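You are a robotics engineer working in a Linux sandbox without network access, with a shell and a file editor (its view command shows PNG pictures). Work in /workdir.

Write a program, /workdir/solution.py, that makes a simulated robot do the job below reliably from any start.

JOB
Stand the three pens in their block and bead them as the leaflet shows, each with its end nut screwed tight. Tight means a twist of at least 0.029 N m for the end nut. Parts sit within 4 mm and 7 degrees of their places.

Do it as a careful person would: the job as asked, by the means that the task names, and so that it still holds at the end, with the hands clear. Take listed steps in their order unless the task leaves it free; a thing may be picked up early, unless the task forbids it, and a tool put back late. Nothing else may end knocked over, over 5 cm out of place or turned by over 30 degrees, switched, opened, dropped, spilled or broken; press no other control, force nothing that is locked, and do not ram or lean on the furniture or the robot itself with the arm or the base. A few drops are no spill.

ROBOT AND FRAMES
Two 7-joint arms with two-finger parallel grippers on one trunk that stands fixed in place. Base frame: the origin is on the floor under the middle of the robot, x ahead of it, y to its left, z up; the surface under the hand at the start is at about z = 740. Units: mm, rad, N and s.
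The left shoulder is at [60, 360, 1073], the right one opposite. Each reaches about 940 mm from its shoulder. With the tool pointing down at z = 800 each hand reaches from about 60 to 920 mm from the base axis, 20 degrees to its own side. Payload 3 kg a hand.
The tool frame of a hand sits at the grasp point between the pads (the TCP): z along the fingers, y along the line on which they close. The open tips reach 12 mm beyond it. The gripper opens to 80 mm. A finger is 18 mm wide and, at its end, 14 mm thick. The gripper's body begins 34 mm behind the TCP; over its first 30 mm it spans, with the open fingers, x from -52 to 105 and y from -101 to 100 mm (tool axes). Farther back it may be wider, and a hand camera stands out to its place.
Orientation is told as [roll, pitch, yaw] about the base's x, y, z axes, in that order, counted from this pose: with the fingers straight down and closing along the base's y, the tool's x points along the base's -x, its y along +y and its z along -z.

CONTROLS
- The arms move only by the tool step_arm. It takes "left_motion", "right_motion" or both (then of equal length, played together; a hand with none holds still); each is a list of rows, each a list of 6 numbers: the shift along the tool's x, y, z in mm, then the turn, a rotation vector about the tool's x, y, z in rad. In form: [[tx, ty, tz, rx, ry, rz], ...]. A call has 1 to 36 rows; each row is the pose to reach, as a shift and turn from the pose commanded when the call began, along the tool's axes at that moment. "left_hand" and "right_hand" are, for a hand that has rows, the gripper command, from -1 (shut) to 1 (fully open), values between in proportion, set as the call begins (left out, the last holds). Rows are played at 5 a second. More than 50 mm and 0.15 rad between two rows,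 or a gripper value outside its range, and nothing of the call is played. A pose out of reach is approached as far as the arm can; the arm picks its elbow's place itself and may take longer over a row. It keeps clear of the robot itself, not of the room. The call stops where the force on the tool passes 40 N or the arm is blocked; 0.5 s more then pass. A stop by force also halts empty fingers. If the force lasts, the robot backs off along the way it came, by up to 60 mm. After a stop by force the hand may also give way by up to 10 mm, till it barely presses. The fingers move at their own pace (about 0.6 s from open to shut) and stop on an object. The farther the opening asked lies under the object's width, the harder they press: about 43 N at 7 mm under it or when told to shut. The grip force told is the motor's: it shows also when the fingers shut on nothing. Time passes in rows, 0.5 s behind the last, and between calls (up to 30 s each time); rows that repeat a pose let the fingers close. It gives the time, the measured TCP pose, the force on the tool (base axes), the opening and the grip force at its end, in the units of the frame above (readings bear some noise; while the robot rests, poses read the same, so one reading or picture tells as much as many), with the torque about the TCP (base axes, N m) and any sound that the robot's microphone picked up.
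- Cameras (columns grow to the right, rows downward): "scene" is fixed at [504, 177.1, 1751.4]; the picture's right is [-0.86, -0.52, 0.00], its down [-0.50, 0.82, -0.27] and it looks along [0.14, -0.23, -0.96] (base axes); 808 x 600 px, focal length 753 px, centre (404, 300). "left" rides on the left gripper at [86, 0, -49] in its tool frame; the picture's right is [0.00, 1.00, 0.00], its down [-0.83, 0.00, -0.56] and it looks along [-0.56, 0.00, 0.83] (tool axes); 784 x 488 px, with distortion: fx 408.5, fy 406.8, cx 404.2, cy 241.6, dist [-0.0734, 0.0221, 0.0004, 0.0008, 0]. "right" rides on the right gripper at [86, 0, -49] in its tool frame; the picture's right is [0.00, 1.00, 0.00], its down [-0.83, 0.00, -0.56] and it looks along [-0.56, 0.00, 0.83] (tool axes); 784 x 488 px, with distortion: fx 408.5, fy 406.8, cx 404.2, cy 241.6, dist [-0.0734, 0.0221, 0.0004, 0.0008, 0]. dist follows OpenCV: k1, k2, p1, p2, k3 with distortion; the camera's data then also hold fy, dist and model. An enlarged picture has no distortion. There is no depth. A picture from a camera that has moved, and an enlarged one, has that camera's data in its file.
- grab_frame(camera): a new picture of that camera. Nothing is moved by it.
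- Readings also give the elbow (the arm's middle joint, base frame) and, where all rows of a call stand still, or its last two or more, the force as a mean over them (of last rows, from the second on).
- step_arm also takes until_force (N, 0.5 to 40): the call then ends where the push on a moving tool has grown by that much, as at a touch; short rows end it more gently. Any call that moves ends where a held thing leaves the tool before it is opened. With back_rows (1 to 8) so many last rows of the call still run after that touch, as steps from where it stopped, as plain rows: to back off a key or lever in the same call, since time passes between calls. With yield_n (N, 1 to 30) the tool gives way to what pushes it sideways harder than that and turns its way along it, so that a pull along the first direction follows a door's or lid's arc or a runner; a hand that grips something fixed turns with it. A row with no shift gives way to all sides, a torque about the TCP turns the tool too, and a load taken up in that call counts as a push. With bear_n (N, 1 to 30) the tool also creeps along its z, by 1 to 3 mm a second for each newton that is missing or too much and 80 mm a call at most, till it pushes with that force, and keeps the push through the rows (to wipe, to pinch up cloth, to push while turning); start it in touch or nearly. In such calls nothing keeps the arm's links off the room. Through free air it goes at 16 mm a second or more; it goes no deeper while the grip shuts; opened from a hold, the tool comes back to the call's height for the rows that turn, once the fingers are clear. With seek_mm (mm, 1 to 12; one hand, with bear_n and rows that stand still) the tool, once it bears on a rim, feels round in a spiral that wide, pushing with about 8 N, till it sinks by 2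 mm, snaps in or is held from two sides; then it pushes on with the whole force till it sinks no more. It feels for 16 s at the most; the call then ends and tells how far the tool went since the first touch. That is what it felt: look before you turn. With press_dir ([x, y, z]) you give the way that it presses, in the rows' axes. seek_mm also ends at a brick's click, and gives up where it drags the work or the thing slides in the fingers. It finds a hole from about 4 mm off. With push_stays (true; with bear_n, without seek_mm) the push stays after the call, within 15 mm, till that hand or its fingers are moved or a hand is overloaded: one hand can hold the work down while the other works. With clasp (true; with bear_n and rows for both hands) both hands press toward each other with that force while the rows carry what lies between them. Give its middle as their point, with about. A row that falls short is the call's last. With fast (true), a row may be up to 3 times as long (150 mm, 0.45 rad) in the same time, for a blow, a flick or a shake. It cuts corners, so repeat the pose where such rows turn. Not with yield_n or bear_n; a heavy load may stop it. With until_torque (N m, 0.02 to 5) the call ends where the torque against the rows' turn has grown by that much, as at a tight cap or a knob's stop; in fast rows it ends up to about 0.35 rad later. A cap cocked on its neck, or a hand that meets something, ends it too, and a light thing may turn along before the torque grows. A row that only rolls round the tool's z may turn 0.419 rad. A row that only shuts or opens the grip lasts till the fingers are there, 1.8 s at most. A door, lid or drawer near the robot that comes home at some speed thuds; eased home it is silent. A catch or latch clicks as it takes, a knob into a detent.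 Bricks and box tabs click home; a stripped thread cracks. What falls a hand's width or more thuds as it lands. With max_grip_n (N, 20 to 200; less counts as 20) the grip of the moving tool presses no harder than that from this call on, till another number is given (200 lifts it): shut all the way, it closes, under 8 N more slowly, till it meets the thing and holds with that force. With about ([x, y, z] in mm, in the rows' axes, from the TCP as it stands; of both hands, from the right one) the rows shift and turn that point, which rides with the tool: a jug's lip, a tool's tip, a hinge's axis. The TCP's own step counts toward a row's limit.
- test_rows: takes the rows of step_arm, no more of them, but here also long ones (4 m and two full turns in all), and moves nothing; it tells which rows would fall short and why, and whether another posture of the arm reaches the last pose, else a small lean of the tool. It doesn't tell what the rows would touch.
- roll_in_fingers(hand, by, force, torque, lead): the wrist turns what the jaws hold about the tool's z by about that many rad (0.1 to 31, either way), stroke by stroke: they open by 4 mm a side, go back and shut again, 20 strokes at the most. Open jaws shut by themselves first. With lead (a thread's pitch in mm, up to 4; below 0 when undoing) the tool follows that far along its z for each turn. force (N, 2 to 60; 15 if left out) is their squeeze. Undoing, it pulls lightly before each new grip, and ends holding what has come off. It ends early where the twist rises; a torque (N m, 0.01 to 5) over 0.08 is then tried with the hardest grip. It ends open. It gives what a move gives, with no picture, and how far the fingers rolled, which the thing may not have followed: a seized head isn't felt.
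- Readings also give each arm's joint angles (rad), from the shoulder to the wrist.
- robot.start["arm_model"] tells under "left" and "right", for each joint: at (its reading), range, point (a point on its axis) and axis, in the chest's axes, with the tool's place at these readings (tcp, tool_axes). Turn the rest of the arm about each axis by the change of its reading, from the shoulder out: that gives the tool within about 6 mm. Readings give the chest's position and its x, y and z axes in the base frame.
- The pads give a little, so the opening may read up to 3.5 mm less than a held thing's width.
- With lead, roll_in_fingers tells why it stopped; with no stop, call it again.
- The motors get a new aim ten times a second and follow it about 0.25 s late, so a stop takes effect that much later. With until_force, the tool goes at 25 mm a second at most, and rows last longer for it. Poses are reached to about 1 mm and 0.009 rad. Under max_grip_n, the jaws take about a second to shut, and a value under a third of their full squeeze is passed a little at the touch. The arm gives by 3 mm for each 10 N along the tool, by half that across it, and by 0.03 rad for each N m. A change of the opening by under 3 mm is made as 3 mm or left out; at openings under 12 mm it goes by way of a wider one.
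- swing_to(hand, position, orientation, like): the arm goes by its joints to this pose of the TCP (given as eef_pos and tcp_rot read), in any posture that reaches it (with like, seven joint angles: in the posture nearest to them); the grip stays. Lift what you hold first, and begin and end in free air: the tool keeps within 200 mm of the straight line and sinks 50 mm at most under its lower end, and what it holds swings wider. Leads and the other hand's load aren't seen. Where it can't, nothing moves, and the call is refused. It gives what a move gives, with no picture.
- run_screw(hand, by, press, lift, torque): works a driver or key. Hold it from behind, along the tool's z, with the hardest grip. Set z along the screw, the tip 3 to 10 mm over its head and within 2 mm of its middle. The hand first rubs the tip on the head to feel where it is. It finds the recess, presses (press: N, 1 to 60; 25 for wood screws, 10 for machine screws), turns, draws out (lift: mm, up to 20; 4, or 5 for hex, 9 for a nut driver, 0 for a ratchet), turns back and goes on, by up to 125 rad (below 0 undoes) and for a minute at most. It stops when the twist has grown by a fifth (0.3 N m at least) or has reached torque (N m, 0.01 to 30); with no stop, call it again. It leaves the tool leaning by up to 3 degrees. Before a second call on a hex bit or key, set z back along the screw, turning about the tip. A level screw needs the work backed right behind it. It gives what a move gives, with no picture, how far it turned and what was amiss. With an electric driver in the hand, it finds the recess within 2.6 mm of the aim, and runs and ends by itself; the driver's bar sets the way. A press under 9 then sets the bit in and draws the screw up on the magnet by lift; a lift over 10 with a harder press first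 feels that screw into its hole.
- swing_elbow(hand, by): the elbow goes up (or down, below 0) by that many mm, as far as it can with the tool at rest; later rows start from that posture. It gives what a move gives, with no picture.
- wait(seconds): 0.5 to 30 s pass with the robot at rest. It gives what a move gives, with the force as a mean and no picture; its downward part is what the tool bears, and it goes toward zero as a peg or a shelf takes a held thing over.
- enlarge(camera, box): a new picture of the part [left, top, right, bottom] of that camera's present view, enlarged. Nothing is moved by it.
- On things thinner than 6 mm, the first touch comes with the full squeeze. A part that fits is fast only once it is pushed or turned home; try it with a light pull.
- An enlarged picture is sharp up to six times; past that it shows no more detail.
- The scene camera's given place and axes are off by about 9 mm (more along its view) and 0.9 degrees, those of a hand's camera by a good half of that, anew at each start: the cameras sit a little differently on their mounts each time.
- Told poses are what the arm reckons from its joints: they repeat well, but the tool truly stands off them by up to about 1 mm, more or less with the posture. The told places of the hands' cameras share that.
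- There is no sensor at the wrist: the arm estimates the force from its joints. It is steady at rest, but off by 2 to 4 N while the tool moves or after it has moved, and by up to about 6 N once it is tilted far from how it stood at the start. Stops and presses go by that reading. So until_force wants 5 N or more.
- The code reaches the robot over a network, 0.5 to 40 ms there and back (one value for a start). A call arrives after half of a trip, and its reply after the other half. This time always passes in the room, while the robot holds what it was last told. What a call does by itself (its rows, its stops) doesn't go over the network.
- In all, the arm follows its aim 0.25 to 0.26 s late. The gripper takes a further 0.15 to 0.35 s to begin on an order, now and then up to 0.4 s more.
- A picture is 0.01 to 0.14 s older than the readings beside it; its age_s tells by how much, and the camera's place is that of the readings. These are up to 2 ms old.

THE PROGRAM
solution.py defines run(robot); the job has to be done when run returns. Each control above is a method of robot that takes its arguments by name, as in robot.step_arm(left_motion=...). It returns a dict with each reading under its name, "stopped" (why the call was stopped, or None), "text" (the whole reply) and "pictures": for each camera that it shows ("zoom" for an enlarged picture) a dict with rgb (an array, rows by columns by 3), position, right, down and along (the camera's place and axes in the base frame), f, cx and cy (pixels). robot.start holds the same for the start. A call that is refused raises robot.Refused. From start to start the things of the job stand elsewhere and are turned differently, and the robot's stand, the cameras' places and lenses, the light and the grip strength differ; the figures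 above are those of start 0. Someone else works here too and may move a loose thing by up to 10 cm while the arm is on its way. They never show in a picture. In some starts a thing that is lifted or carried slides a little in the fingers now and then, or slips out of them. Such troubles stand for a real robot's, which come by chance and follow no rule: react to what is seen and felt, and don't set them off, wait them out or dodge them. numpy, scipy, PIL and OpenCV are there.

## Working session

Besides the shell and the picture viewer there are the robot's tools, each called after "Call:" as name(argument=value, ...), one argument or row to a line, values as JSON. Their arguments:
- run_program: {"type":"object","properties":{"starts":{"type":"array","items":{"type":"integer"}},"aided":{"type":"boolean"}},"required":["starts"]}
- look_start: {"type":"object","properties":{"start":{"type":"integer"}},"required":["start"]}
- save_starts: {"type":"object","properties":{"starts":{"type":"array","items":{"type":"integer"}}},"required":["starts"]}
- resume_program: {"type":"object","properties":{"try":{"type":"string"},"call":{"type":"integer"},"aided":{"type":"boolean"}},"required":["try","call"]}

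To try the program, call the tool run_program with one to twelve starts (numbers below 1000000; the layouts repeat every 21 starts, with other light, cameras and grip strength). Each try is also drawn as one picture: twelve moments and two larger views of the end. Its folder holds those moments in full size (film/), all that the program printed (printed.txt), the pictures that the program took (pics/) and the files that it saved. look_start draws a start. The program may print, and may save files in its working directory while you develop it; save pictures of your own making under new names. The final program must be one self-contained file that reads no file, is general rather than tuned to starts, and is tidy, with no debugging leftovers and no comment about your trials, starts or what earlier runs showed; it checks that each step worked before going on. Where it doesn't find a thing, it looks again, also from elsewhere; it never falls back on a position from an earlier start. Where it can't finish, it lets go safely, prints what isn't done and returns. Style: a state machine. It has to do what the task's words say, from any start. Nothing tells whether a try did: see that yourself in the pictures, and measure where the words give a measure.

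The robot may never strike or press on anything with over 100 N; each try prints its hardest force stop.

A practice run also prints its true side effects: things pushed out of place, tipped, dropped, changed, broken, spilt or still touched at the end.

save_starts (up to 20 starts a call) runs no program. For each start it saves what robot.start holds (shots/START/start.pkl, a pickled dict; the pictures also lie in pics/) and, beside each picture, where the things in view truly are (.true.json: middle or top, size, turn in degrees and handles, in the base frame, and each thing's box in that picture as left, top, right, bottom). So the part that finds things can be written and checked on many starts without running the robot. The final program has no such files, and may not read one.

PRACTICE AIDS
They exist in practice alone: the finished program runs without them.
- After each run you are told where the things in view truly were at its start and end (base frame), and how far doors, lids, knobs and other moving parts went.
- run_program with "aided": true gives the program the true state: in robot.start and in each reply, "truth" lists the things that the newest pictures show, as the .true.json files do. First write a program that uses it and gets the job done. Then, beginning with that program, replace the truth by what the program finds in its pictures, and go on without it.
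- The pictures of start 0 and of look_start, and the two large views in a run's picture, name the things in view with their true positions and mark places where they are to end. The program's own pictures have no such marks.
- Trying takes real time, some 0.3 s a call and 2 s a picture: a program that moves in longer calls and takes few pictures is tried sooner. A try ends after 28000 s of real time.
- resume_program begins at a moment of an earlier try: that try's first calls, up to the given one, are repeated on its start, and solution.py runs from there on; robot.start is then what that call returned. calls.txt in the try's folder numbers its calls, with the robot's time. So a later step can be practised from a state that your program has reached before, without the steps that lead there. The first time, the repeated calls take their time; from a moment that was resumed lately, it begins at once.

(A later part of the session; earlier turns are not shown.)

```bash
cd /workdir && sed -n 1,290p src/f_table.py
```

```text
# ------------------------------------------------------------------------ the things and the room around them

PATTERN = {"pink": ("white round", "red diamond", "yellow round"),     # from left to right, seen from the label
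           "teal": ("blue barrel", "white diamond", "green round"),
           "black": ("orange round", "purple barrel", "pink diamond")}
WIDTH = {"round": 21.6, "diamond": 22.4, "barrel": 17.4, "nut": 13.0, "pen": 11.0, "block": 64.0}
OPENING = {"round": 30.0, "diamond": 31.0, "barrel": 28.0, "nut": 23.0, "pen": 27.0, "block": 80.0}
HALF_HEIGHT = {"round": 10.0, "diamond": 10.0, "barrel": 10.0, "nut": 8.0}
GRIP_HEIGHTS = {"pen": (57.0, 49.0, 65.0), "block": (36.0,)}            # tried in turn where a grip fails
LEAST_TILT, MOST_TILT = -25.0, 45.0                 # beyond these the hand's body meets the table before the fingers
HOLD_HEIGHT, STANDBY, THREAD_DEPTH, INSERT_DEPTH = 69.0, 75.0, 24.0, 30.0
WIDE_BASE, NARROW_BASE, HOVER, LIFT = 60.0, 45.0, 55.0, 30.0
REACH = 740.0                                       # from the shoulder, seen from above, for work at ease
TURN_Z = 870.0                                      # the TCP's height while a pen is turned upright
LEFTMOST = 135.0                                    # for a pen beyond this y the arms get in each other's way


def sheet_of_balls(size, z, radius):
    """Rows of x, y, z and radius that cover the top of a slab."""
    x, y = (np.linspace(radius - side / 2, side / 2 - radius, int(side / 8) + 1) for side in size[:2])
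    return np.insert(cuboid(x, y, (z - radius,)), 3, radius, axis=1)


def string_of_balls(start, end, radius):
    return np.insert(cuboid((0,), (0,), np.linspace(start, end, int((end - start) / 5) + 1)), 3, radius, axis=1)


BALLS = {
    "block": sheet_of_balls(BLOCK_SIZE, 46, 3), "cradle": sheet_of_balls(CRADLE_SIZE + 6, 25, 4),
    "board": np.vstack([sheet_of_balls(BOARD_SIZE, 8, 3)] + [np.insert(PEGS + z * UP, 3, 2, axis=1) for z in (11, 15.5)]),
    "round": string_of_balls(0, 0, 11), "diamond": string_of_balls(0, 0, 11.3), "barrel": string_of_balls(-3, 3, 9),
    "nut": string_of_balls(-3, 2, 7), "pen": np.vstack([string_of_balls(4, 78, 5.5), string_of_balls(82, 147, 1.5)]),
    "beaded pen": np.vstack([string_of_balls(40, 80, 7), string_of_balls(90, 135, 14), string_of_balls(145, 148, 7)]),
}


def balls_of(kind, p, R):
    return np.c_[BALLS[kind][:, :3] @ R.T + p, BALLS[kind][:, 3]]


def hand_boxes(opening):
    """Low and high corners, in the tool frame, of the finger tips, the fingers and the hand's body."""
    tips, fingers = opening / 2 + 15, opening / 2 + 26
    return np.array([[[-9, -tips, -6], [9, tips, 12]], [[-11, -fingers, -34], [11, fingers, -6]],
                     [[-52, -101, -100], [105, 101, -34]]])


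def arm_balls(arm, p, R):
    """Balls that cover an arm with its tool in a pose."""
    hand = cuboid(range(-36, 90, 25), range(-85, 86, 17), range(-125, -49, 25))
    links = [np.linspace(*link, 9) for link in arm.links(p, R, arm.posture(p, R)[0])]
    return np.vstack([np.insert(p + hand @ R.T, 3, 22, axis=1), np.insert(np.vstack(links), 3, 55, axis=1)])


def hand_depth(R):
    """How far the hand's lowest point lies under the TCP."""
    return (hand_boxes(20) * -R[2]).max(axis=1).sum(axis=1).max()


def clearance(p, R, opening, balls):
    """The least gap between the hand and any of the balls."""
    boxes, near = hand_boxes(opening), balls[norm(balls[:, :3] - p) < 220]
    beyond = np.abs(((near[:, :3] - p) @ R)[:, None] - boxes.mean(axis=1)) - np.ptp(boxes, axis=1) / 2
    return (norm(np.maximum(beyond, 0)) + np.minimum(beyond.max(axis=-1), 0) - near[:, 3:]).min(initial=50.0)


def reachable(arm, p, R, balls):
    """Whether the arm has an easy posture for a pose, with its links clear of the table and of the balls."""
    posture, strain = arm.posture(p, R)
    if strain > 6 or posture[12] < TABLE + 70:
        return False
    if any(norm(p[:2] - q[:2]) < 25 and norm(turn_between(R, Q)) < 0.3 for q, Q in arm.shunned):
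        return False
    return all((distance_to_line(balls[:, :3], start, end) - balls[:, 3]).min(initial=np.inf) > 64
               for start, end in arm.links(p, R, posture))


def fits(arm, p, R, opening, balls, margin):
    return clearance(p, R, opening, balls) > margin and reachable(arm, p, R, balls)


def low_way(arm, course, balls, levels):
    """The poses that take a loaded hand along a course, climbing to a higher level only where it must; or None."""
    last = course[0]
    way = [(at_height(last[0], levels[0]), last[1])]
    for (p, R), (q, Q) in zip(course, course[1:]):
        for share in np.linspace(0, 1, int(norm(q - p) / 30) + 4):
            place, axes = p + share * (q - p), R @ turn(share * turn_between(R, Q))
            step = next((k for k, z in enumerate(levels) if fits(arm, at_height(place, z), axes, 40, balls, 15)), None)
            if step is None:
                return None
            if step:
                way += [(at_height(last[0], z), last[1]) for z in (levels[0], levels[step])]
            levels, last = levels[step:], (place, axes)
        way.append((at_height(q, levels[0]), Q))
    return way


def in_sight(target, p, R, balls):
    """Whether the camera of a hand at a pose has a free view of a target."""
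    tall = balls[(norm(balls[:, :2] - target[:2]) > 16) & (balls[:, 2] + balls[:, 3] > target[2] + 14)]
    return (distance_to_line(tall[:, :3], target, p + R @ CAMERA_PLACE) > tall[:, 3] + 8).all()


def holds(arm, thing):
    """Whether the shut fingers are as far apart as a thing is wide."""
    return -4.5 < arm.width - WIDTH[thing.kind] < 5


def gap_on_table(first, second):
    """The least gap between two sets of balls, seen from above."""
    return (norm(first[:, None, :2] - second[:, :2]) - first[:, 3:] - second[:, 3]).min(initial=np.inf)


def room_at(spot, balls):
    return gap_on_table(np.r_[spot, 0][None], balls)


class Thing:
    """Something on the table. Its place is None while it has to be looked for."""

    def __init__(self, colour, kind):
        self.colour, self.kind = colour, kind
        self.p, self.R = None, np.eye(3)
        self.placed, self.moves, self.fumbles = False, 0, 0
        self.stuck = False                          # whether the board came up with it
        self.leeway = 0                             # how far the fingers may nudge its neighbours to get at it
        self.real = self                            # in a copy made for planning: the thing that it stands for

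    def __str__(self):
        return f"{self.colour} {self.kind}" + " bead" * (self.kind in ("round", "diamond", "barrel"))

    @property
    def axis(self):
        return self.R[:, 2]

    @property
    def upright(self):
        return self.axis[2] > 0.99

    def point(self, height):
        return self.p + height * self.axis

    @property
    def anchor(self):
        """The point at which it is to be gripped."""
        heights = GRIP_HEIGHTS.get(self.kind, (0,))
        return self.point(heights[self.fumbles % len(heights)])

    def covers(self, point, size):
        """Whether points lie over a rectangle of a size around it."""
        if self.p is None:
            return np.zeros(point.shape[:-1], bool)
        return (np.abs((point[..., :2] - self.p[:2]) @ self.R[:2, :2]) < size[:2] / 2).all(axis=-1)

    def balls(self):
        return balls_of(self.kind, self.p, self.R)


class Part(Thing):
    """A bead or nut, which belongs at a certain height on a certain pen."""

    def __init__(self, name, pen, layer):
        super().__init__(*name.split())
        self.pen, self.layer = pen, layer
        self.release = max(SEATS[layer] + 1.5, PEN_LENGTH - THREAD_DEPTH)

    def settled(self, p, R, standing):
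        """A copy of it, for planning, as it comes to rest on the table after it is let go in a pose."""
        twin = copy.copy(self)
        twin.p = at_height(p, TABLE + (HALF_HEIGHT[self.kind] if standing else WIDTH[self.kind] / 2))
        twin.R = np.eye(3) if standing else pointing(heading(azimuth_of(R[:, 2]))) if self.kind == "nut" else R
        return twin


class Pen(Thing):
    def __init__(self, colour, slot):
        super().__init__(colour, "pen")
        self.slot, self.tight = slot, False
        self.parts = [Part(name, self, layer) for layer, name in enumerate(PATTERN[colour] + ("steel nut",))]

    def shape(self, count, pieces=5):
        """The topmost pieces of the standing pen with so many parts on it."""
        solids = [lathe([(5.5, HOLE_DEPTH + 1), (5.5, BARREL_END)])]
        solids += [SHAPES[part.kind].solids[0] + seat * UP for part, seat in zip(self.parts[:count], SEATS)]
        solids += [rod(SEATS[count] - 10)] if count < 4 else []
        return Shape(solids[-pieces:], step=0.8)


class Grasp:
    """A way to hold a thing: the tool's pose when it is taken, and the thing's pose in the tool frame."""

    def __init__(self, arm, thing, p, R):
        self.arm, self.thing, self.p, self.R = arm, thing, p, R
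        self.offset, self.axes = (thing.p - p) @ R, R.T @ thing.R
        self.opening = OPENING[thing.kind]
        self.bias = np.zeros(3)                     # how far the camera misplaces the thing in the hand
        self.hold_down = None                       # where the other hand presses on the board meanwhile

    @property
    def shape(self):
        """What the hand's camera sees of the held thing."""
        return SHAPES["collar" if self.thing.kind == "pen" else self.thing.kind]

    @property
    def place(self):
        """Where the held thing is now."""
        return self.arm.p + self.arm.R @ self.offset

    @property
    def upright_tilt(self):
        """The tool's tilt at which the thing stands upright."""
        return np.degrees(np.arctan2(self.axes[0, 2], -self.axes[2, 2]))

    @property
    def righting_tilt(self):
        """The tilt at which a bead or nut can be set on the table so that it stands, or None."""
        tilt = self.upright_tilt if self.thing.kind == "nut" else wrapped(2 * self.upright_tilt - 20) / 2 + 10
        allowed = np.clip(tilt, LEAST_TILT, MOST_TILT)
        return allowed if abs(tilt - allowed) < 24 and abs(self.axes[1, 2]) < 0.2 else None

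    def pose(self, p, azimuth):
        """The tool's pose that holds the thing upright at p."""
        R = tool(azimuth, self.upright_tilt)
        return p - R @ self.offset, R

    def viewing_pose(self, seat, azimuth):
        """The tool's pose, with the thing upright, in which the camera sees a standing pen past the fingers."""
        R = tool(azimuth, self.upright_tilt)
        return seat + PEN_LENGTH * UP - R @ (5, 0, 41), R


class Table:
    """What is known about the table and the things on it, and plans for handling them."""

    def __init__(self, left, right):
        self.left, self.right = left, right
        self.block, self.board, self.cradle = Thing("pen", "block"), Thing("bead", "board"), Thing("pen", "cradle")
        self.pens = [Pen(colour, slot) for slot, colour in enumerate(PATTERN, -1)]
        self.parts = [pen.parts[layer] for layer in range(4) for pen in self.pens]
        self.inside = np.zeros(GRID.shape[:2])      # distance from the table's edge
        self.free = self.inside > 0                 # where nothing has been found yet
        self.leaflet = np.zeros((0, 4))
        self.site = None                            # the block's pose for the work

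    def loose(self, things):
        return [thing for thing in things if not thing.placed and thing.p is not None]

    def seat(self, pen, site=None):
        """Where a pen's tip stands in the block."""
        p, R = site or (self.block.p, self.block.R)
        return p + pen.slot * HOLE_PITCH * R[:, 0] + PEN_SEAT * UP

    def approach(self, site=None):
        """The azimuth square to the block that leads away from the robot."""
        across = (site or (self.block.p, self.block.R))[1][:, 1]
        return azimuth_of(across * np.sign(across[0]))

    def obstacles(self, *skipped, site=None, leeway=0):
        """Balls for all that is on the table; with a site, as it will be once the pens stand in the block there."""
        things = self.loose([self.board, self.cradle] + self.parts + self.pens + [self.block] * (site is None))
        balls = [self.leaflet] + [thing.balls() - [0, 0, 0, leeway * (thing.kind not in ("block", "pen"))]
                                  for thing in things if thing not in skipped]
        balls += [balls_of("block", *site)] if site and self.block not in skipped else []
        balls += [balls_of("beaded pen", self.seat(pen, site), np.eye(3)) for pen in self.pens
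                  if (site or pen.placed) and pen not in skipped]
        return np.vstack(balls)

    def floor_under(self, point):
        raised = self.board.covers(point, BOARD_SIZE + 2) or self.cradle.covers(point, CRADLE_SIZE)
        return TABLE + BOARD_SIZE[2] * bool(raised and point[2] > TABLE + 12.5)

    def other(self, arm):
        return self.right if arm is self.left else self.left

    def arms_for(self, point):
        return (self.left, self.right) if point[1] > 0 else (self.right, self.left)

    def vantage(self, target, distance, tilts, azimuths=None):
        """An arm and a pose from which it sees a target, freely if that can be, with room to step to both sides."""
        balls = self.obstacles()
        for freely, arm in itertools.product((True, False), self.arms_for(target)):
            easiest = azimuth_of(target - arm.shoulder) + 180
            for azimuth, tilt in itertools.product(azimuths or easiest + np.r_[0, -40, 40, -80, 80, -130, 130, 180], tilts):
                R = tool(azimuth, tilt)
                p = arm.aim(target, R, distance)
                if all((in_sight(target, side, R, balls) or not freely) and fits(arm, side, R, 80, balls, 12)
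                       for side in (p - WIDE_BASE * R[:, 1], p + WIDE_BASE * R[:, 1])):
```

```bash
cd /workdir && sed -n 291,499p src/f_table.py
```

```text
                    return arm, p, R
        raise OutOfSight(f"no arm can look at {np.round(target)}")

    def ways(self, thing):
        """Azimuths and tilts in which a thing can be gripped, each with a cost."""
        if thing.kind == "block":
            return [(azimuth_of(thing.R[:, 0]) + turned, 0, 0) for turned in (0, 180)]
        if thing.kind == "pen":
            slope = np.degrees(np.arcsin(thing.axis[2]))
            return [(azimuth_of(thing.axis), slope + tilt, abs(tilt + 12) / 10) for tilt in (-12, -6, 0, 5)]
        if thing.upright:
            return [(azimuth, tilt, abs(tilt) / 8) for azimuth in range(0, 360, 15) for tilt in (0, 12, -12, 24, -24, 34)]
        ways, tipped = [], np.degrees(np.arccos(thing.axis[2]))
        for tilt in range(int(LEAST_TILT), int(MOST_TILT) + 1, 5):
            leans = [(0, tipped), (180, -tipped)] + [(0, tipped - 180), (180, 180 - tipped)] * (thing.kind != "nut")
            for turned, lean in leans:
                left_over = abs(tilt + lean - np.clip(tilt + lean, LEAST_TILT, MOST_TILT))
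                if left_over < 23:
                    ways.append((azimuth_of(thing.axis) + turned, tilt, left_over / 4 + (abs(tilt) + abs(tilt + lean)) / 60))
        return ways + [(azimuth_of(thing.axis) + turned, tilt, 20 + abs(tilt) / 8 + 3 * (turned % 90 > 0) + (turned % 180 > 0))
                       for turned in range(0, 360, 15) for tilt in (0, 12, -12, 24, -24)]

    def grasps(self, thing, site=None):
        """The grasps that are within reach and clear of all else, the best first."""
        anchor = thing.anchor
        floor = self.floor_under(anchor)
        balls = self.obstacles(thing.real, self.cradle if thing.kind == "pen" else None, site=site, leeway=thing.leeway)
        balls = balls[balls[:, 2] + balls[:, 3] > floor + 0.5]
        found, near = [], norm(balls[:, :3] - anchor) < 25
        for azimuth, tilt, cost in self.ways(thing):
            R = tool(azimuth, tilt)
            lift = max(floor + 1.5 + hand_depth(R) - anchor[2], 0)
            p = anchor + lift * (UP - np.tan(np.radians(tilt / 2)) * heading(azimuth))
            between = near & (np.abs((balls[:, :3] - p) @ R[:, 1]) + balls[:, 3] < WIDTH[thing.kind] / 2)
            gap = clearance(p, R, OPENING[thing.kind], balls[~between])
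            cost += 0 if in_sight(anchor, p + HOVER * UP, R, balls) else 6
            for rank, arm in enumerate([self.left] if thing.kind == "pen" else self.arms_for(anchor)):
                twist = abs(wrapped(azimuth - azimuth_of(anchor - arm.shoulder) - 180))
                if gap > 0.5 and lift < 11:
                    found.append((cost + 12 / min(gap, 12) + rank / 2 + twist / 180, Grasp(arm, thing, p, R)))
        for _, grasp in sorted(found, key=lambda item: item[0]):
            if reachable(grasp.arm, grasp.p, grasp.R, balls) and reachable(grasp.arm, grasp.p + 170 * UP, grasp.R, balls):
                yield grasp

    def turning_poses(self, grasp):
        """Poses that turn a held pen upright, low over the most open place; none where there is no room."""
        arm, balls = grasp.arm, self.obstacles(grasp.thing)

        def openness(spot):
            rooms = self.inside[cell_of(spot)], room_at(spot, balls), REACH + 80 - norm((spot - arm.shoulder)[:2])
            return min(*rooms, 120) - norm(spot - arm.p) / 20

        for spot in sorted(cuboid(range(620, 821, 20), range(100, 521, 20), (TURN_Z,)), key=openness, reverse=True):
            azimuth = azimuth_of(spot - arm.shoulder) + 40          # askew, so that the wrist turns over smoothly
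            poses = [(spot, tool(azimuth, grasp.upright_tilt - lean)) for lean in (90, 45, 0)]
            if all(fits(arm, p, R, 40, balls, 30) for p, R in poses):
                return poses
        return []

    def under_hand(self, grasp):
        """The parts that the hand would meet as it stands a pen in its hole."""
        p, R = grasp.pose(self.seat(grasp.thing), self.approach())
        return [part for part in self.loose(self.parts) if clearance(p, R, grasp.opening, part.balls()) < 0]

    def threading_azimuth(self, grasp, site=None):
        """An azimuth in which the held part can be taken over its pen's rod and down along it, or None."""
        part = grasp.thing
        seat, balls = self.seat(part.pen, site), self.obstacles(part.pen, site=site)
        easiest = azimuth_of(seat - grasp.arm.shoulder) + 180
        for turned in sorted(range(-165, 181, 15), key=abs):
            p, R = grasp.pose(seat + part.release * UP, easiest + turned)
            above = grasp.viewing_pose(seat, easiest + turned)[0]
            stations = [p] + [above + side * NARROW_BASE * R[:, 1] for side in (-1, 1)]
            if all(fits(grasp.arm, station, R, 40, balls, 4) for station in stations):
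                return easiest + turned
        return None

    def threading_grasp(self, part, site=None):
        """A grasp with which a part can go straight onto its pen, or None."""
        tried = set()
        for grasp in self.grasps(part, site) if part.upright else ():
            manner = (grasp.arm, round(grasp.upright_tilt))
            if manner not in tried and self.threading_azimuth(grasp, site) is not None:
                return grasp
            tried.add(manner)
        return None

    def handy(self, thing):
        """Whether a thing lies so that the next step with it can be done."""
        if thing.upright:
            return self.threading_grasp(thing, self.site) is not None
        grasp = next(self.grasps(thing), None)
        return grasp is not None and grasp.righting_tilt is not None

    def setting_down(self, grasp, site=None):
        """The tool's pose that sets a held thing down on a free and handy spot, upright if that can be; or None."""
        thing, arm, balls = grasp.thing, grasp.arm, self.obstacles(grasp.thing)
        if thing.kind == "block":
            p, R = site or self.site
            poses = [grasp.pose(p, attitude(R @ grasp.axes.T)[0] + turned) for turned in (0, 180)]
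            return next((pose for pose in poses if fits(arm, *pose, 80, balls, 1)), None)
        righted = grasp.righting_tilt is not None
        tilt = grasp.righting_tilt if righted else attitude(grasp.R)[1]
        hull = np.vstack(SHAPES[thing.kind].solids) @ grasp.axes.T + grasp.offset
        taken = np.vstack([self.obstacles(thing, site=self.site), balls])
        spots = cuboid(range(585, 820, 20), range(-440, 460, 20), (TABLE + PEN_SEAT,))
        row = np.array([self.seat(pen, self.site) for pen in self.pens[::2]])
        behind = row - 90 * heading(self.approach(self.site))       # where the left hand will be
        spots = spots[(distance_to_line(spots, *row) > 80) & (distance_to_line(spots, *behind) > 130)]
        spots = spots[norm(spots[:, :2] - arm.shoulder[:2]) < REACH]
        spots = spots[[self.inside[cell_of(spot)] > 42 and room_at(spot, taken) > 38 for spot in spots]]
        spots = spots[np.argsort(norm(spots - grasp.p) + 0.5 * np.abs(spots[:, 0] - 660))]
        while len(spots):
            for turned in sorted(range(-150, 181, 30), key=abs):
                R = tool(attitude(grasp.R)[0] + turned, tilt)
                p = at_height(spots[0], TABLE + max(hand_depth(R) + 1.0, 0.4 - (hull @ R[2]).min()))
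                twin = thing.settled(p + R @ grasp.offset, R @ grasp.axes, righted)
                if gap_on_table(twin.balls(), balls) > 20 and fits(arm, p, R, grasp.opening, balls, 5):
                    if self.handy(twin):
                        return p, R
                    if righted:
                        break
            spots = spots[norm(spots - spots[0]) > 50]
        return None

    def moving_grasp(self, thing, site=None):
        """A grasp with which a thing can be put in a better place, or None."""
        tried = set()
        for grasp in self.grasps(thing):
            manner = (grasp.righting_tilt is not None, grasp.arm, attitude(grasp.R)[1].round())
            if not manner[0] and thing.moves and any(righting for righting, _, _ in tried):
                continue
            if (manner not in tried or thing.kind == "block") and self.setting_down(grasp, site) is not None:
                return grasp
            tried.add(manner)
        return None

    def wedged(self, part):
        """Whether a part has brought the board up with it, or is a bead that stands over a peg beside its hole."""
        beside = norm((self.board.p + PEGS @ self.board.R.T - part.p)[:, :2]).min()
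        return part.stuck or (part.kind != "nut" and part.upright and 2.5 < beside < 7)

    def freeing_grasp(self, part):
        """A grasp for a part that sticks to the board, with the other hand near by to hold the board down."""
        top, balls = TABLE + BOARD_SIZE[2], self.obstacles()
        balls, grasps = balls[balls[:, 2] + balls[:, 3] > top + 0.5], list(self.grasps(part))
        for distance, away, turned, tilt in itertools.product(range(90, 180, 10), range(0, 360, 15), (0, 15, -15),
                                                              (-24, -12, 0)):
            spot, R = at_height(part.p, top) + distance * heading(away), tool(away + turned, tilt)
            p = spot + hand_depth(R) * UP
            for helper in (self.left, self.right) * bool(self.board.covers(spot, BOARD_SIZE - 24)):
                if all(fits(helper, p + rise * UP, R, 0, balls, 2) for rise in (0, 170)):
                    taken = arm_balls(helper, p, R)
                    for grasp in (grasp for grasp in grasps if grasp.arm is not helper):
                        if all(fits(grasp.arm, grasp.p + rise * UP, grasp.R, 40, taken, 8) for rise in range(0, 261, 52)):
                            grasp.hold_down = p, R
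                            return grasp
        return None

    def from_the_right(self):
        """The pens in the order of their holes, from the robot's right."""
        return sorted(self.pens, key=lambda pen: self.seat(pen)[1])

    def next_to_tighten(self):
        return next(pen for pen in self.from_the_right() if not pen.tight)

    def holding_pose(self, pen, site=None):
        """The left tool's pose for holding a standing pen by its barrel."""
        azimuth = self.approach(site)
        return self.seat(pen, site) + HOLD_HEIGHT * UP - 4 * heading(azimuth), tool(azimuth, 88)

    def suits(self, site, margin):
        """Whether all of the work can be done with the block at a site."""
        block = balls_of("block", *site)
        fixed = self.obstacles(self.block, *self.parts)
        if min(self.inside[cell_of(ball)] for ball in block[::7]) < 12 + margin or not -12 < self.approach(site) < 24:
            return False
        if gap_on_table(block[::3], fixed[::2]) < 6 + margin:
            return False
        for pen in self.pens:
            p, R = self.holding_pose(pen, site)
            top = self.seat(pen, site) + 160 * UP
            if top[1] > LEFTMOST - margin:
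                return False
            beyond = top + (20 + margin) * heading(azimuth_of(top - self.right.shoulder))
            if not (fits(self.left, p, R, 40, fixed, margin) and fits(self.left, p - STANDBY * R[:, 2], R, 40, fixed, margin)
                    and fits(self.right, beyond, LEVEL, 40, fixed, 45)):
                return False
        movable = site[0] is self.block.p or self.moving_grasp(self.block, site)
        return movable and all(any(self.grasps(pen, site)) or not any(self.grasps(pen)) for pen in self.loose(self.pens))

    def choose_site(self):
        """The suitable pose of the block that needs the least rearranging."""
        block, parts = self.block, np.array([at_height(part.p, TABLE) for part in self.loose(self.parts)])
        sites = [((block.p, block.R), 0.0, 2)]
        for x, y, azimuth in itertools.product(range(600, 740, 12), range(-190, 130, 12), (-8, 0, 8, 16, 22)):
            along = azimuth_of(block.R[:, 0]) + wrapped(2 * (azimuth + 90 - azimuth_of(block.R[:, 0]))) / 2
            sites.append(((np.array([x, y, TABLE]), turn(UP * np.radians(along))),
                          3 + abs(x - 636) / 35 + abs(y - 30) / 150 + abs(azimuth - 8) / 30, 10))

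        def effort(item):
            (p, R), cost, _ = item
            near = distance_to_line(parts, p - HOLE_PITCH * R[:, 0], p + HOLE_PITCH * R[:, 0])
            return cost + np.clip((90 - near) / 30, 0, 1).sum()

        for site, _, margin in sorted(sites, key=effort):
            if self.suits(site, margin):
                return site
        raise Setback("there is no room for the block")
```

```bash
cd /workdir && sed -n 1,330p src/g_job.py
```

```text
# ----------------------------------------------------------------------------------------- the state machine

SURVEYS = ((640, 0, 10), (730, 50, 25), (560, -40, 0), (680, -20, 18))     # x, sideways shift and tilt of the hand
CALIBRATION = ((180, 0, 290, 110), (180, 0, 290, -110), (180, 25, 240, 0), (180, -20, 250, 0), (240, 0, 250, 60),
               (120, 0, 250, -60), (70, 10, 250, 50), (20, 30, 250, -50), (-70, 10, 250, 0))    # see calibrate
WOOD_TINT = np.array([1.0, 0.0, -1.0])
AGREEMENT = {"round": 0.6, "diamond": 0.6, "barrel": 0.55, "nut": 0.48, "pen": 0.45, "block": 0.55, "stacked": 0.37}
MOST_SETBACKS, MOST_MOVES, MOST_LEEWAY = 12, 6, 9
STROKE, STROKES, STROKE_START, PITCH, TWIST = 4.8, 7, -3.35, 0.35, 0.05


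class Job:
    """Each state is a method that does one step, checks it and returns the next state."""

    def __init__(self, robot):
        self.robot = robot
        self.left, self.right = self.arms = Arm(robot, "left"), Arm(robot, "right")
        self.table = Table(*self.arms)
        self.overview = []                          # the pictures of the latest survey
        self.grasp, self.purpose = None, None       # what is being fetched, and the state that it is for
        self.board_seen = 0.0                       # how well the board showed before a part was taken off it
        self.setbacks, self.misses = 0, 0

    def run(self, state):
        while state:
            try:
                state = state()
            except (Setback, self.robot.Refused) as trouble:
                print(f"Setback in {state.__name__}: {trouble}")
                self.setbacks += 1
                state = self.recover if self.setbacks <= MOST_SETBACKS else self.finish

    # ------------------------------------------------------------------------------------------ looking

    def use(self, arm):
        """Gets the other arm out of the way."""
        self.table.other(arm).park()
        return arm

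    def study(self, points, distance, margin, tilts=(0, 15, -12), azimuths=None):
        """Two close pictures of some points."""
        arm, p, R = self.table.vantage(np.atleast_2d(points).mean(axis=0), distance, tilts, azimuths)
        self.use(arm).travel(p - WIDE_BASE * R[:, 1], R)
        return arm.stereo(p, R, WIDE_BASE, points, margin)

    def fit_block(self, views):
        block = self.table.block
        turns = [turn(UP * angle) @ block.R for angle in sorted(np.arange(-0.1, 0.11, 0.025), key=abs)]
        p, R, agreement = locate(SHAPES["block"], views, block.p, turns, (12, 12, 0), [3, 3, 1, 0, 0, 0.05])
        if agreement < AGREEMENT["block"]:
            raise Setback("the block is not where it was")
        block.p, block.R = p, R

    def measure_block(self):
        """Finds the block's exact pose and, while it is empty, which side has the label."""
        block, approach = self.table.block, self.table.approach()
        views = self.study(block.p + SHAPES["block"].corners @ block.R.T, 290, 20, (0, -12, 10), (approach + 180, approach))
        self.fit_block(views)
        if not any(pen.placed for pen in self.table.pens):
            facing = np.sign((views[0].eye - block.p) @ block.R[:, 1])
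            side = block.p + cuboid(range(-40, 41, 4), (32 * facing,), range(16, 31, 2)) @ block.R.T
            labelled = np.mean([coloured(view.colours(side), "pale") for view in views]) > 0.25
            if labelled == (facing > 0):
                block.R = turn(UP * np.pi) @ block.R

    def identify_parts(self, spot, wanted, sightings):
        """Looks closely at a spot for one of some parts of a colour, and shares out all sightings among them anew."""
        try:
            views = self.study(spot, 270, 26)
        except OutOfSight:
            return
        sightings.append({})
        for kind in {part.kind for part in wanted}:
            p, R, agreement = recognise(kind, views, spot)
            hovers = (SHAPES[kind].solids[0] @ R[2]).min() + p[2] - self.table.floor_under(p) > 9
            if agreement > AGREEMENT[kind] and has_colour(views, p, wanted[0].colour) and not hovers:
                sightings[-1][kind] = (self.find_hole(views, p, R) if kind == "round" else (p, R)) + (agreement,)
        nothing = (None, np.eye(3), 0.0)
        choices = [[sighting.get(part.kind, nothing) for part, sighting in zip(wanted, order)]
                   for order in itertools.permutations(sightings + [{}] * len(wanted), len(wanted))]
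        for part, pose in zip(wanted, max(choices, key=lambda poses: sum(pose[2] for pose in poses))):
            part.p, part.R = pose[:2]

    def search(self, parts, share_of, radius):
        """Keeps those parts that still show at their places, and looks closely at the other spots for the rest."""
        table, tasks = self.table, []
        for colour in sorted({part.colour for part in parts}):
            alike = [part for part in parts if part.colour == colour]
            spots = find_spots(share_of(colour) * table.free, radius, 0.2)
            for part in table.loose(alike):
                others = [spot for spot in spots if norm(spot - part.p[:2]) > 10]
                part.p, spots = part.p if len(others) < len(spots) else None, others
            wanted, sightings = [part for part in alike if part.p is None], []
            tasks += [(max(rank + 1 - len(wanted), 0), -spot[1], spot, wanted, sightings)
                      for rank, spot in enumerate(spots)]
        for _, _, spot, wanted, sightings in sorted(tasks, key=lambda task: task[:2]):
            known = [part.p[:2] for part in table.loose(parts)]
            if any(part.p is None for part in wanted) and all(norm(spot - place) > 14 for place in known):
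                self.identify_parts(at_height(spot, TABLE + 13), wanted, sightings)
        for part in table.loose(parts):
            table.free &= norm(GRID - part.p[:2]) > 15

    def find_hole(self, views, p, R):
        """The pose of a round bead, which is looked at from other sides till its hole is in plain view."""
        for turned in (0, 90, 45):
            if max(abs(unit(view.eye - p) @ R[:, 2]) for view in views) > 0.55:
                break
            try:
                sides = azimuth_of(R[:, 2]) + turned + np.r_[0, 30, -30, 180, 150, -150]
                views = self.study(p, 230, 22, azimuths=list(sides))
            except OutOfSight:
                continue
            p, R, _ = recognise("round", views, p)
        return p, R

    def identify_pen(self, pen, centre, azimuth):
        """Looks closely at a lying pen whose barrel is about at a place, either way round."""
        try:
            views = self.study(centre + np.outer((-105, 105), heading(azimuth)), 290, 15)
        except OutOfSight:
            return
        found = []
        for way in (azimuth, azimuth + 180):
            turns = [pointing(heading(way + off)) for off in (0, -2, 2, -4, 4, -6, 6)]
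            found.append(locate(SHAPES["pen"], views, centre - 50 * heading(way), turns, (13, 13, 8), [3, 3, 4, 0.05, 0.05, 0.05]))
        p, R, agreement = max(found, key=lambda r: r[2])
        if agreement > AGREEMENT["pen"] and has_colour(views, p + 45 * R[:, 2], pen.colour):
            pen.p, pen.R = p, R

    def sight(self, pen, views, count, pieces):
        """Measures a standing pen by its topmost pieces and the hole that it leans in. Returns whether they show."""
        seat = self.table.seat(pen)
        p, R, agreement = locate(pen.shape(count, pieces), views, seat, LEANS, (7, 7, 2), [1, 1, 1, 0.015, 0.015, 0])
        if agreement > AGREEMENT["pen"]:
            top = p + PEN_LENGTH * R[:, 2]
            pen.R = pointing(unit(top - seat - HOLE_DEPTH * UP))
            pen.p = top - PEN_LENGTH * pen.axis
        return agreement > AGREEMENT["pen"]

    def shows_on(self, pen, layer, views):
        """Whether a pen's bead or nut shows in its place."""
        part = pen.parts[layer]
        p, _, agreement = locate(SHAPES[part.kind], views, pen.point(SEATS[layer]), [pen.R], (4, 4, 3), [2, 2, 2, 0, 0, 0])
        return agreement > AGREEMENT["stacked"] and has_colour(views, p, part.colour)

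    def review(self, pen):
        """Looks from the side whether a pen stands in its hole and which of its parts are on it."""
        seat, approach = self.table.seat(pen), self.table.approach()
        views = self.study(seat + np.outer((45, 165), UP), 210, 15, (-25, -12),
                           [approach + turned for turned in (180, 215, 145, 0, 35, -35)])
        believed = sum(part.placed for part in pen.parts)
        counts = sorted(range(5), key=lambda count: abs(count - believed - 0.1))
        pen.placed = has_colour(views, seat + 66 * UP, pen.colour) and any(self.sight(pen, views, n, 5) for n in counts)
        for layer, part in enumerate(pen.parts):
            part.placed = pen.placed and self.shows_on(pen, layer, views)
        pen.tight &= pen.parts[3].placed

    def board_agreement(self, arm):
        """How well the board shows in its place."""
        return match(SHAPES["board"], [arm.look()], self.table.board.p, [self.table.board.R], (3, 3, 0), 1.0)[2]

    def in_hand(self, grasp):
        """How far the held thing seems to have slid in the tool frame, its axes there, and the agreement."""
        arm, shape = grasp.arm, grasp.shape
        p, R = grasp.place + arm.R @ grasp.bias, arm.R @ grasp.axes
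        views = [arm.look(p + shape.corners @ R.T, 8)]
        spread = [2, 2, 2.6] if grasp.thing.kind == "pen" else [0.3, 0.3, 2.6]
        q, Q, agreement = locate(shape, views, p, [R], (0, 0, 7), np.r_[spread, 0.15 * np.abs(arm.R[:, 1])])
        return (q - p + (Q - R) @ shape.middle) @ arm.R, arm.R.T @ Q, agreement

    def check_hold(self, grasp):
        """Makes sure that the thing is still in the fingers, and notes where it has slid to."""
        self.check_width(grasp.arm, grasp.thing)
        if grasp.thing.kind != "block":
            slid, axes, agreement = self.in_hand(grasp)
            if agreement < AGREEMENT[grasp.thing.kind] - 0.15:
                raise Setback(f"the {grasp.thing} does not sit well in the fingers")
            if norm(slid) > 1.0:
                grasp.offset = grasp.offset + slid
            if norm(axes[:, 2] - grasp.axes[:, 2]) > 0.04:
                grasp.offset, grasp.axes = grasp.offset + (grasp.axes - axes) @ grasp.shape.middle, axes

    def check_width(self, arm, thing):
        if not holds(arm, thing):
            raise Setback(f"the {thing} is not between the fingers")

    # ------------------------------------------------------------------------------------------- moving

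    def carry(self, grasp, p, R):
        """Takes a held thing to above or below a pose, as low as the way allows, so that it could not fall far."""
        arm, balls = grasp.arm, self.table.obstacles(grasp.thing)
        rises, ceiling = ((15, np.inf), SWING_Z) if is_level(R) else ((15, 60, np.inf), SAFE_Z)
        levels = [min(arm.p[2] + rise, ceiling) for rise in rises]
        courses = arm.courses(p, R) if is_level(R) == is_level(arm.R) else ()
        way = next(filter(None, (low_way(arm, course, balls, levels) for course in courses)), None)
        if way is None:
            arm.travel(at_height(p, SAFE_Z), R)
        for place, axes in way or ():
            if not arm.is_at(place, axes):
                arm.go(place, axes, pace=22)

    def lower(self, grasp, p, R):
        """Carries the held thing to a pose, lowers it till it touches and lets it go."""
        arm, thing = grasp.arm, grasp.thing
        if not arm.is_at(at_height(p, arm.p[2]), R):
            self.carry(grasp, p, R)
        arm.go(p + 14 * UP, R)
        arm.move(p, R, until_force=7, pace=3)
        thing.p, thing.R = grasp.place, arm.R @ grasp.axes
        self.let_go(arm)

    def press_board(self, arm, p, R):
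        """Holds the board down with the tips of the shut fingers."""
        self.use(arm).grip(0)
        arm.travel(p + 20 * UP, R)
        if not arm.move(p - 10 * UP, R, until_force=15, pace=2):
            raise Setback("the board is not where it was")

    def put_back(self, arm):
        """Returns what a hand still carries to the place that it was taken from."""
        grasp = arm.load
        if grasp:
            arm.play(np.zeros((3, 6)))
            if holds(arm, grasp.thing):
                R = grasp.R if isinstance(grasp.thing, Part) else grasp.thing.R @ grasp.axes.T
                self.lower(grasp, grasp.thing.p - R @ grasp.offset, R)
            grasp.thing.p, arm.load = None, None

    def put_down(self, arm):
        """Lowers what a hand carries onto whatever lies under it."""
        if arm.load:
            arm.move(at_height(arm.p, TABLE + 12), until_force=7, pace=5)

    def let_go(self, arm):
        """Opens the fingers and takes them clear of what they held."""
        opening = arm.load.opening if arm.load else min(arm.width + 14, 80)
        arm.load = None
        arm.grip(opening)
        if is_level(arm.R):
            arm.move(arm.p - STANDBY * heading(attitude(arm.R)[0]), pace=20)
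        elif arm.p[2] < SAFE_Z:
            arm.move(at_height(arm.p, SAFE_Z + 5), rest=1)

    # ------------------------------------------------------------------------------------------- states

    def survey(self):
        """Pictures of the whole table; after a miss, from other places."""
        x, shift, tilt = SURVEYS[self.misses % len(SURVEYS)]
        self.overview = []
        for arm in (self.right, self.left):
            self.use(arm).grip(80)
            views = []
            for y in (380, 220, 60):
                arm.travel(arm.aloft(np.array([x, arm.sign * (y + shift), 1060.0]), tool(180, tilt)), tool(180, tilt))
                views.append(arm.look())
            arm.gains = balance(views)
            self.overview += views
        return self.find_fixtures

    def find_fixtures(self):
        """Finds the table's top, the leaflet, the block, the board and the cradle."""
        table, level = self.table, Chart(self.overview, TABLE + 4)
        top = main_hull(level.share("table") > 0.5, 14)
        table.inside = depth_in(top)
        paper = depth_in(main_hull(top & (level.share("white") > 0.5), 14))
        slope = np.dstack([GRID, TABLE + np.minimum(3 * paper, 270), np.full_like(paper, 6)])
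        table.leaflet = slope[::6, ::6][(paper[::6, ::6] > 0) & (paper[::6, ::6] < 110)]
        table.free = top & (depth_in(paper == 0) > 18)
        dark, light = Chart(self.overview, TABLE + 32).share("dark wood"), level.share("light wood")
        free = table.free.copy()
        for thing, share, size in ((table.block, dark, BLOCK_SIZE), (table.board, light, BOARD_SIZE),
                                   (table.cradle, light, CRADLE_SIZE)):
            centre, azimuth, score = find_bar(share * free, *size[:2], 20)
            azimuth = azimuth_of(thing.R[:, 0]) + wrapped(2 * (azimuth - azimuth_of(thing.R[:, 0]))) / 2
            thing.p, thing.R = at_height(centre, TABLE) if score > 0.3 else None, turn(UP * np.radians(azimuth))
            free &= ~thing.covers(GRID, size + 20)
        if table.block.p is None or table.board.p is None:
            return self.miss("the block or the board")
        return self.find_pens if self.left.calibrated and self.right.calibrated else self.calibrate

    def calibrate(self):
        """Finds how each camera sits on its hand, from pictures all around the block or the board."""
        for arm, thing in ((self.left, self.table.block), (self.right, self.table.board)):
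            shape, views = SHAPES[thing.kind], []
            centre = thing.p + shape.middle
            for turned, tilt, distance, shift in CALIBRATION * (not arm.calibrated):
                R = tool(azimuth_of(centre - arm.shoulder) + turned, tilt)
                p = arm.aim(centre, R, distance) + shift * R[:, 1]
                if fits(arm, p, R, 80, self.table.obstacles(), 20):
                    self.use(arm).travel(p, R)
                    views.append(arm.look())
            if views:
                share = fit(shape, views, thing.p, thing.R, [10, 10, 1.5, 0, 0, 0.1], (16, 12, 8, 5, 3, 2, 1.4, 1, 1),
                            WOOD_TINT, calibrate=True)[2]
                arm.calibrated = share > 0.66
            if not arm.calibrated:
                arm.mount = np.zeros(7)
                raise Setback(f"the pictures of the {thing} do not agree")
        return self.find_fixtures

    def find_pens(self):
        """Measures the block and the board, and finds the pens."""
        table, chart = self.table, Chart(self.overview, TABLE + 14)
        board = table.board
        board.p, board.R, _ = fit(SHAPES["board"], self.overview, board.p, board.R, [5, 5, 0, 0, 0, 0.1], (8, 5, 3, 2), WOOD_TINT)
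        self.measure_block()
        table.free &= (table.inside > 10) & ~table.block.covers(GRID, BLOCK_SIZE + 10)
        for pen in table.pens:
            if pen.moves:
                self.review(pen)
            if not pen.placed:
                centre, azimuth, score = find_bar(chart.share(pen.colour) * table.free, 62, 11, 12)
                pen.p = None
                if score > 0.3:
                    self.identify_pen(pen, at_height(centre, TABLE + 14), azimuth)
                if pen.p is None:
                    return self.miss(f"the {pen}")
                table.free &= distance_to_line(GRID, pen.p[:2], pen.point(PEN_LENGTH)[:2]) > 12
        return self.find_parts

    def find_parts(self):
        """Finds the beads by their colours, then the nuts and any bead in the shade as things that stand out."""
        chart, unplaced = Chart(self.overview, TABLE + 14), [part for part in self.table.parts if not part.placed]
        beads, odd = [part for part in unplaced if part.kind != "nut"], chart.seen - chart.share("table", "wood")
        self.search(beads, chart.share, 8)
        self.search([part for part in unplaced if part.kind == "nut"], lambda colour: odd, 5)
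        self.search([bead for bead in beads if bead.p is None], lambda colour: odd, 8)
        missing = [f"the {part}" for part in unplaced if part.p is None]
```

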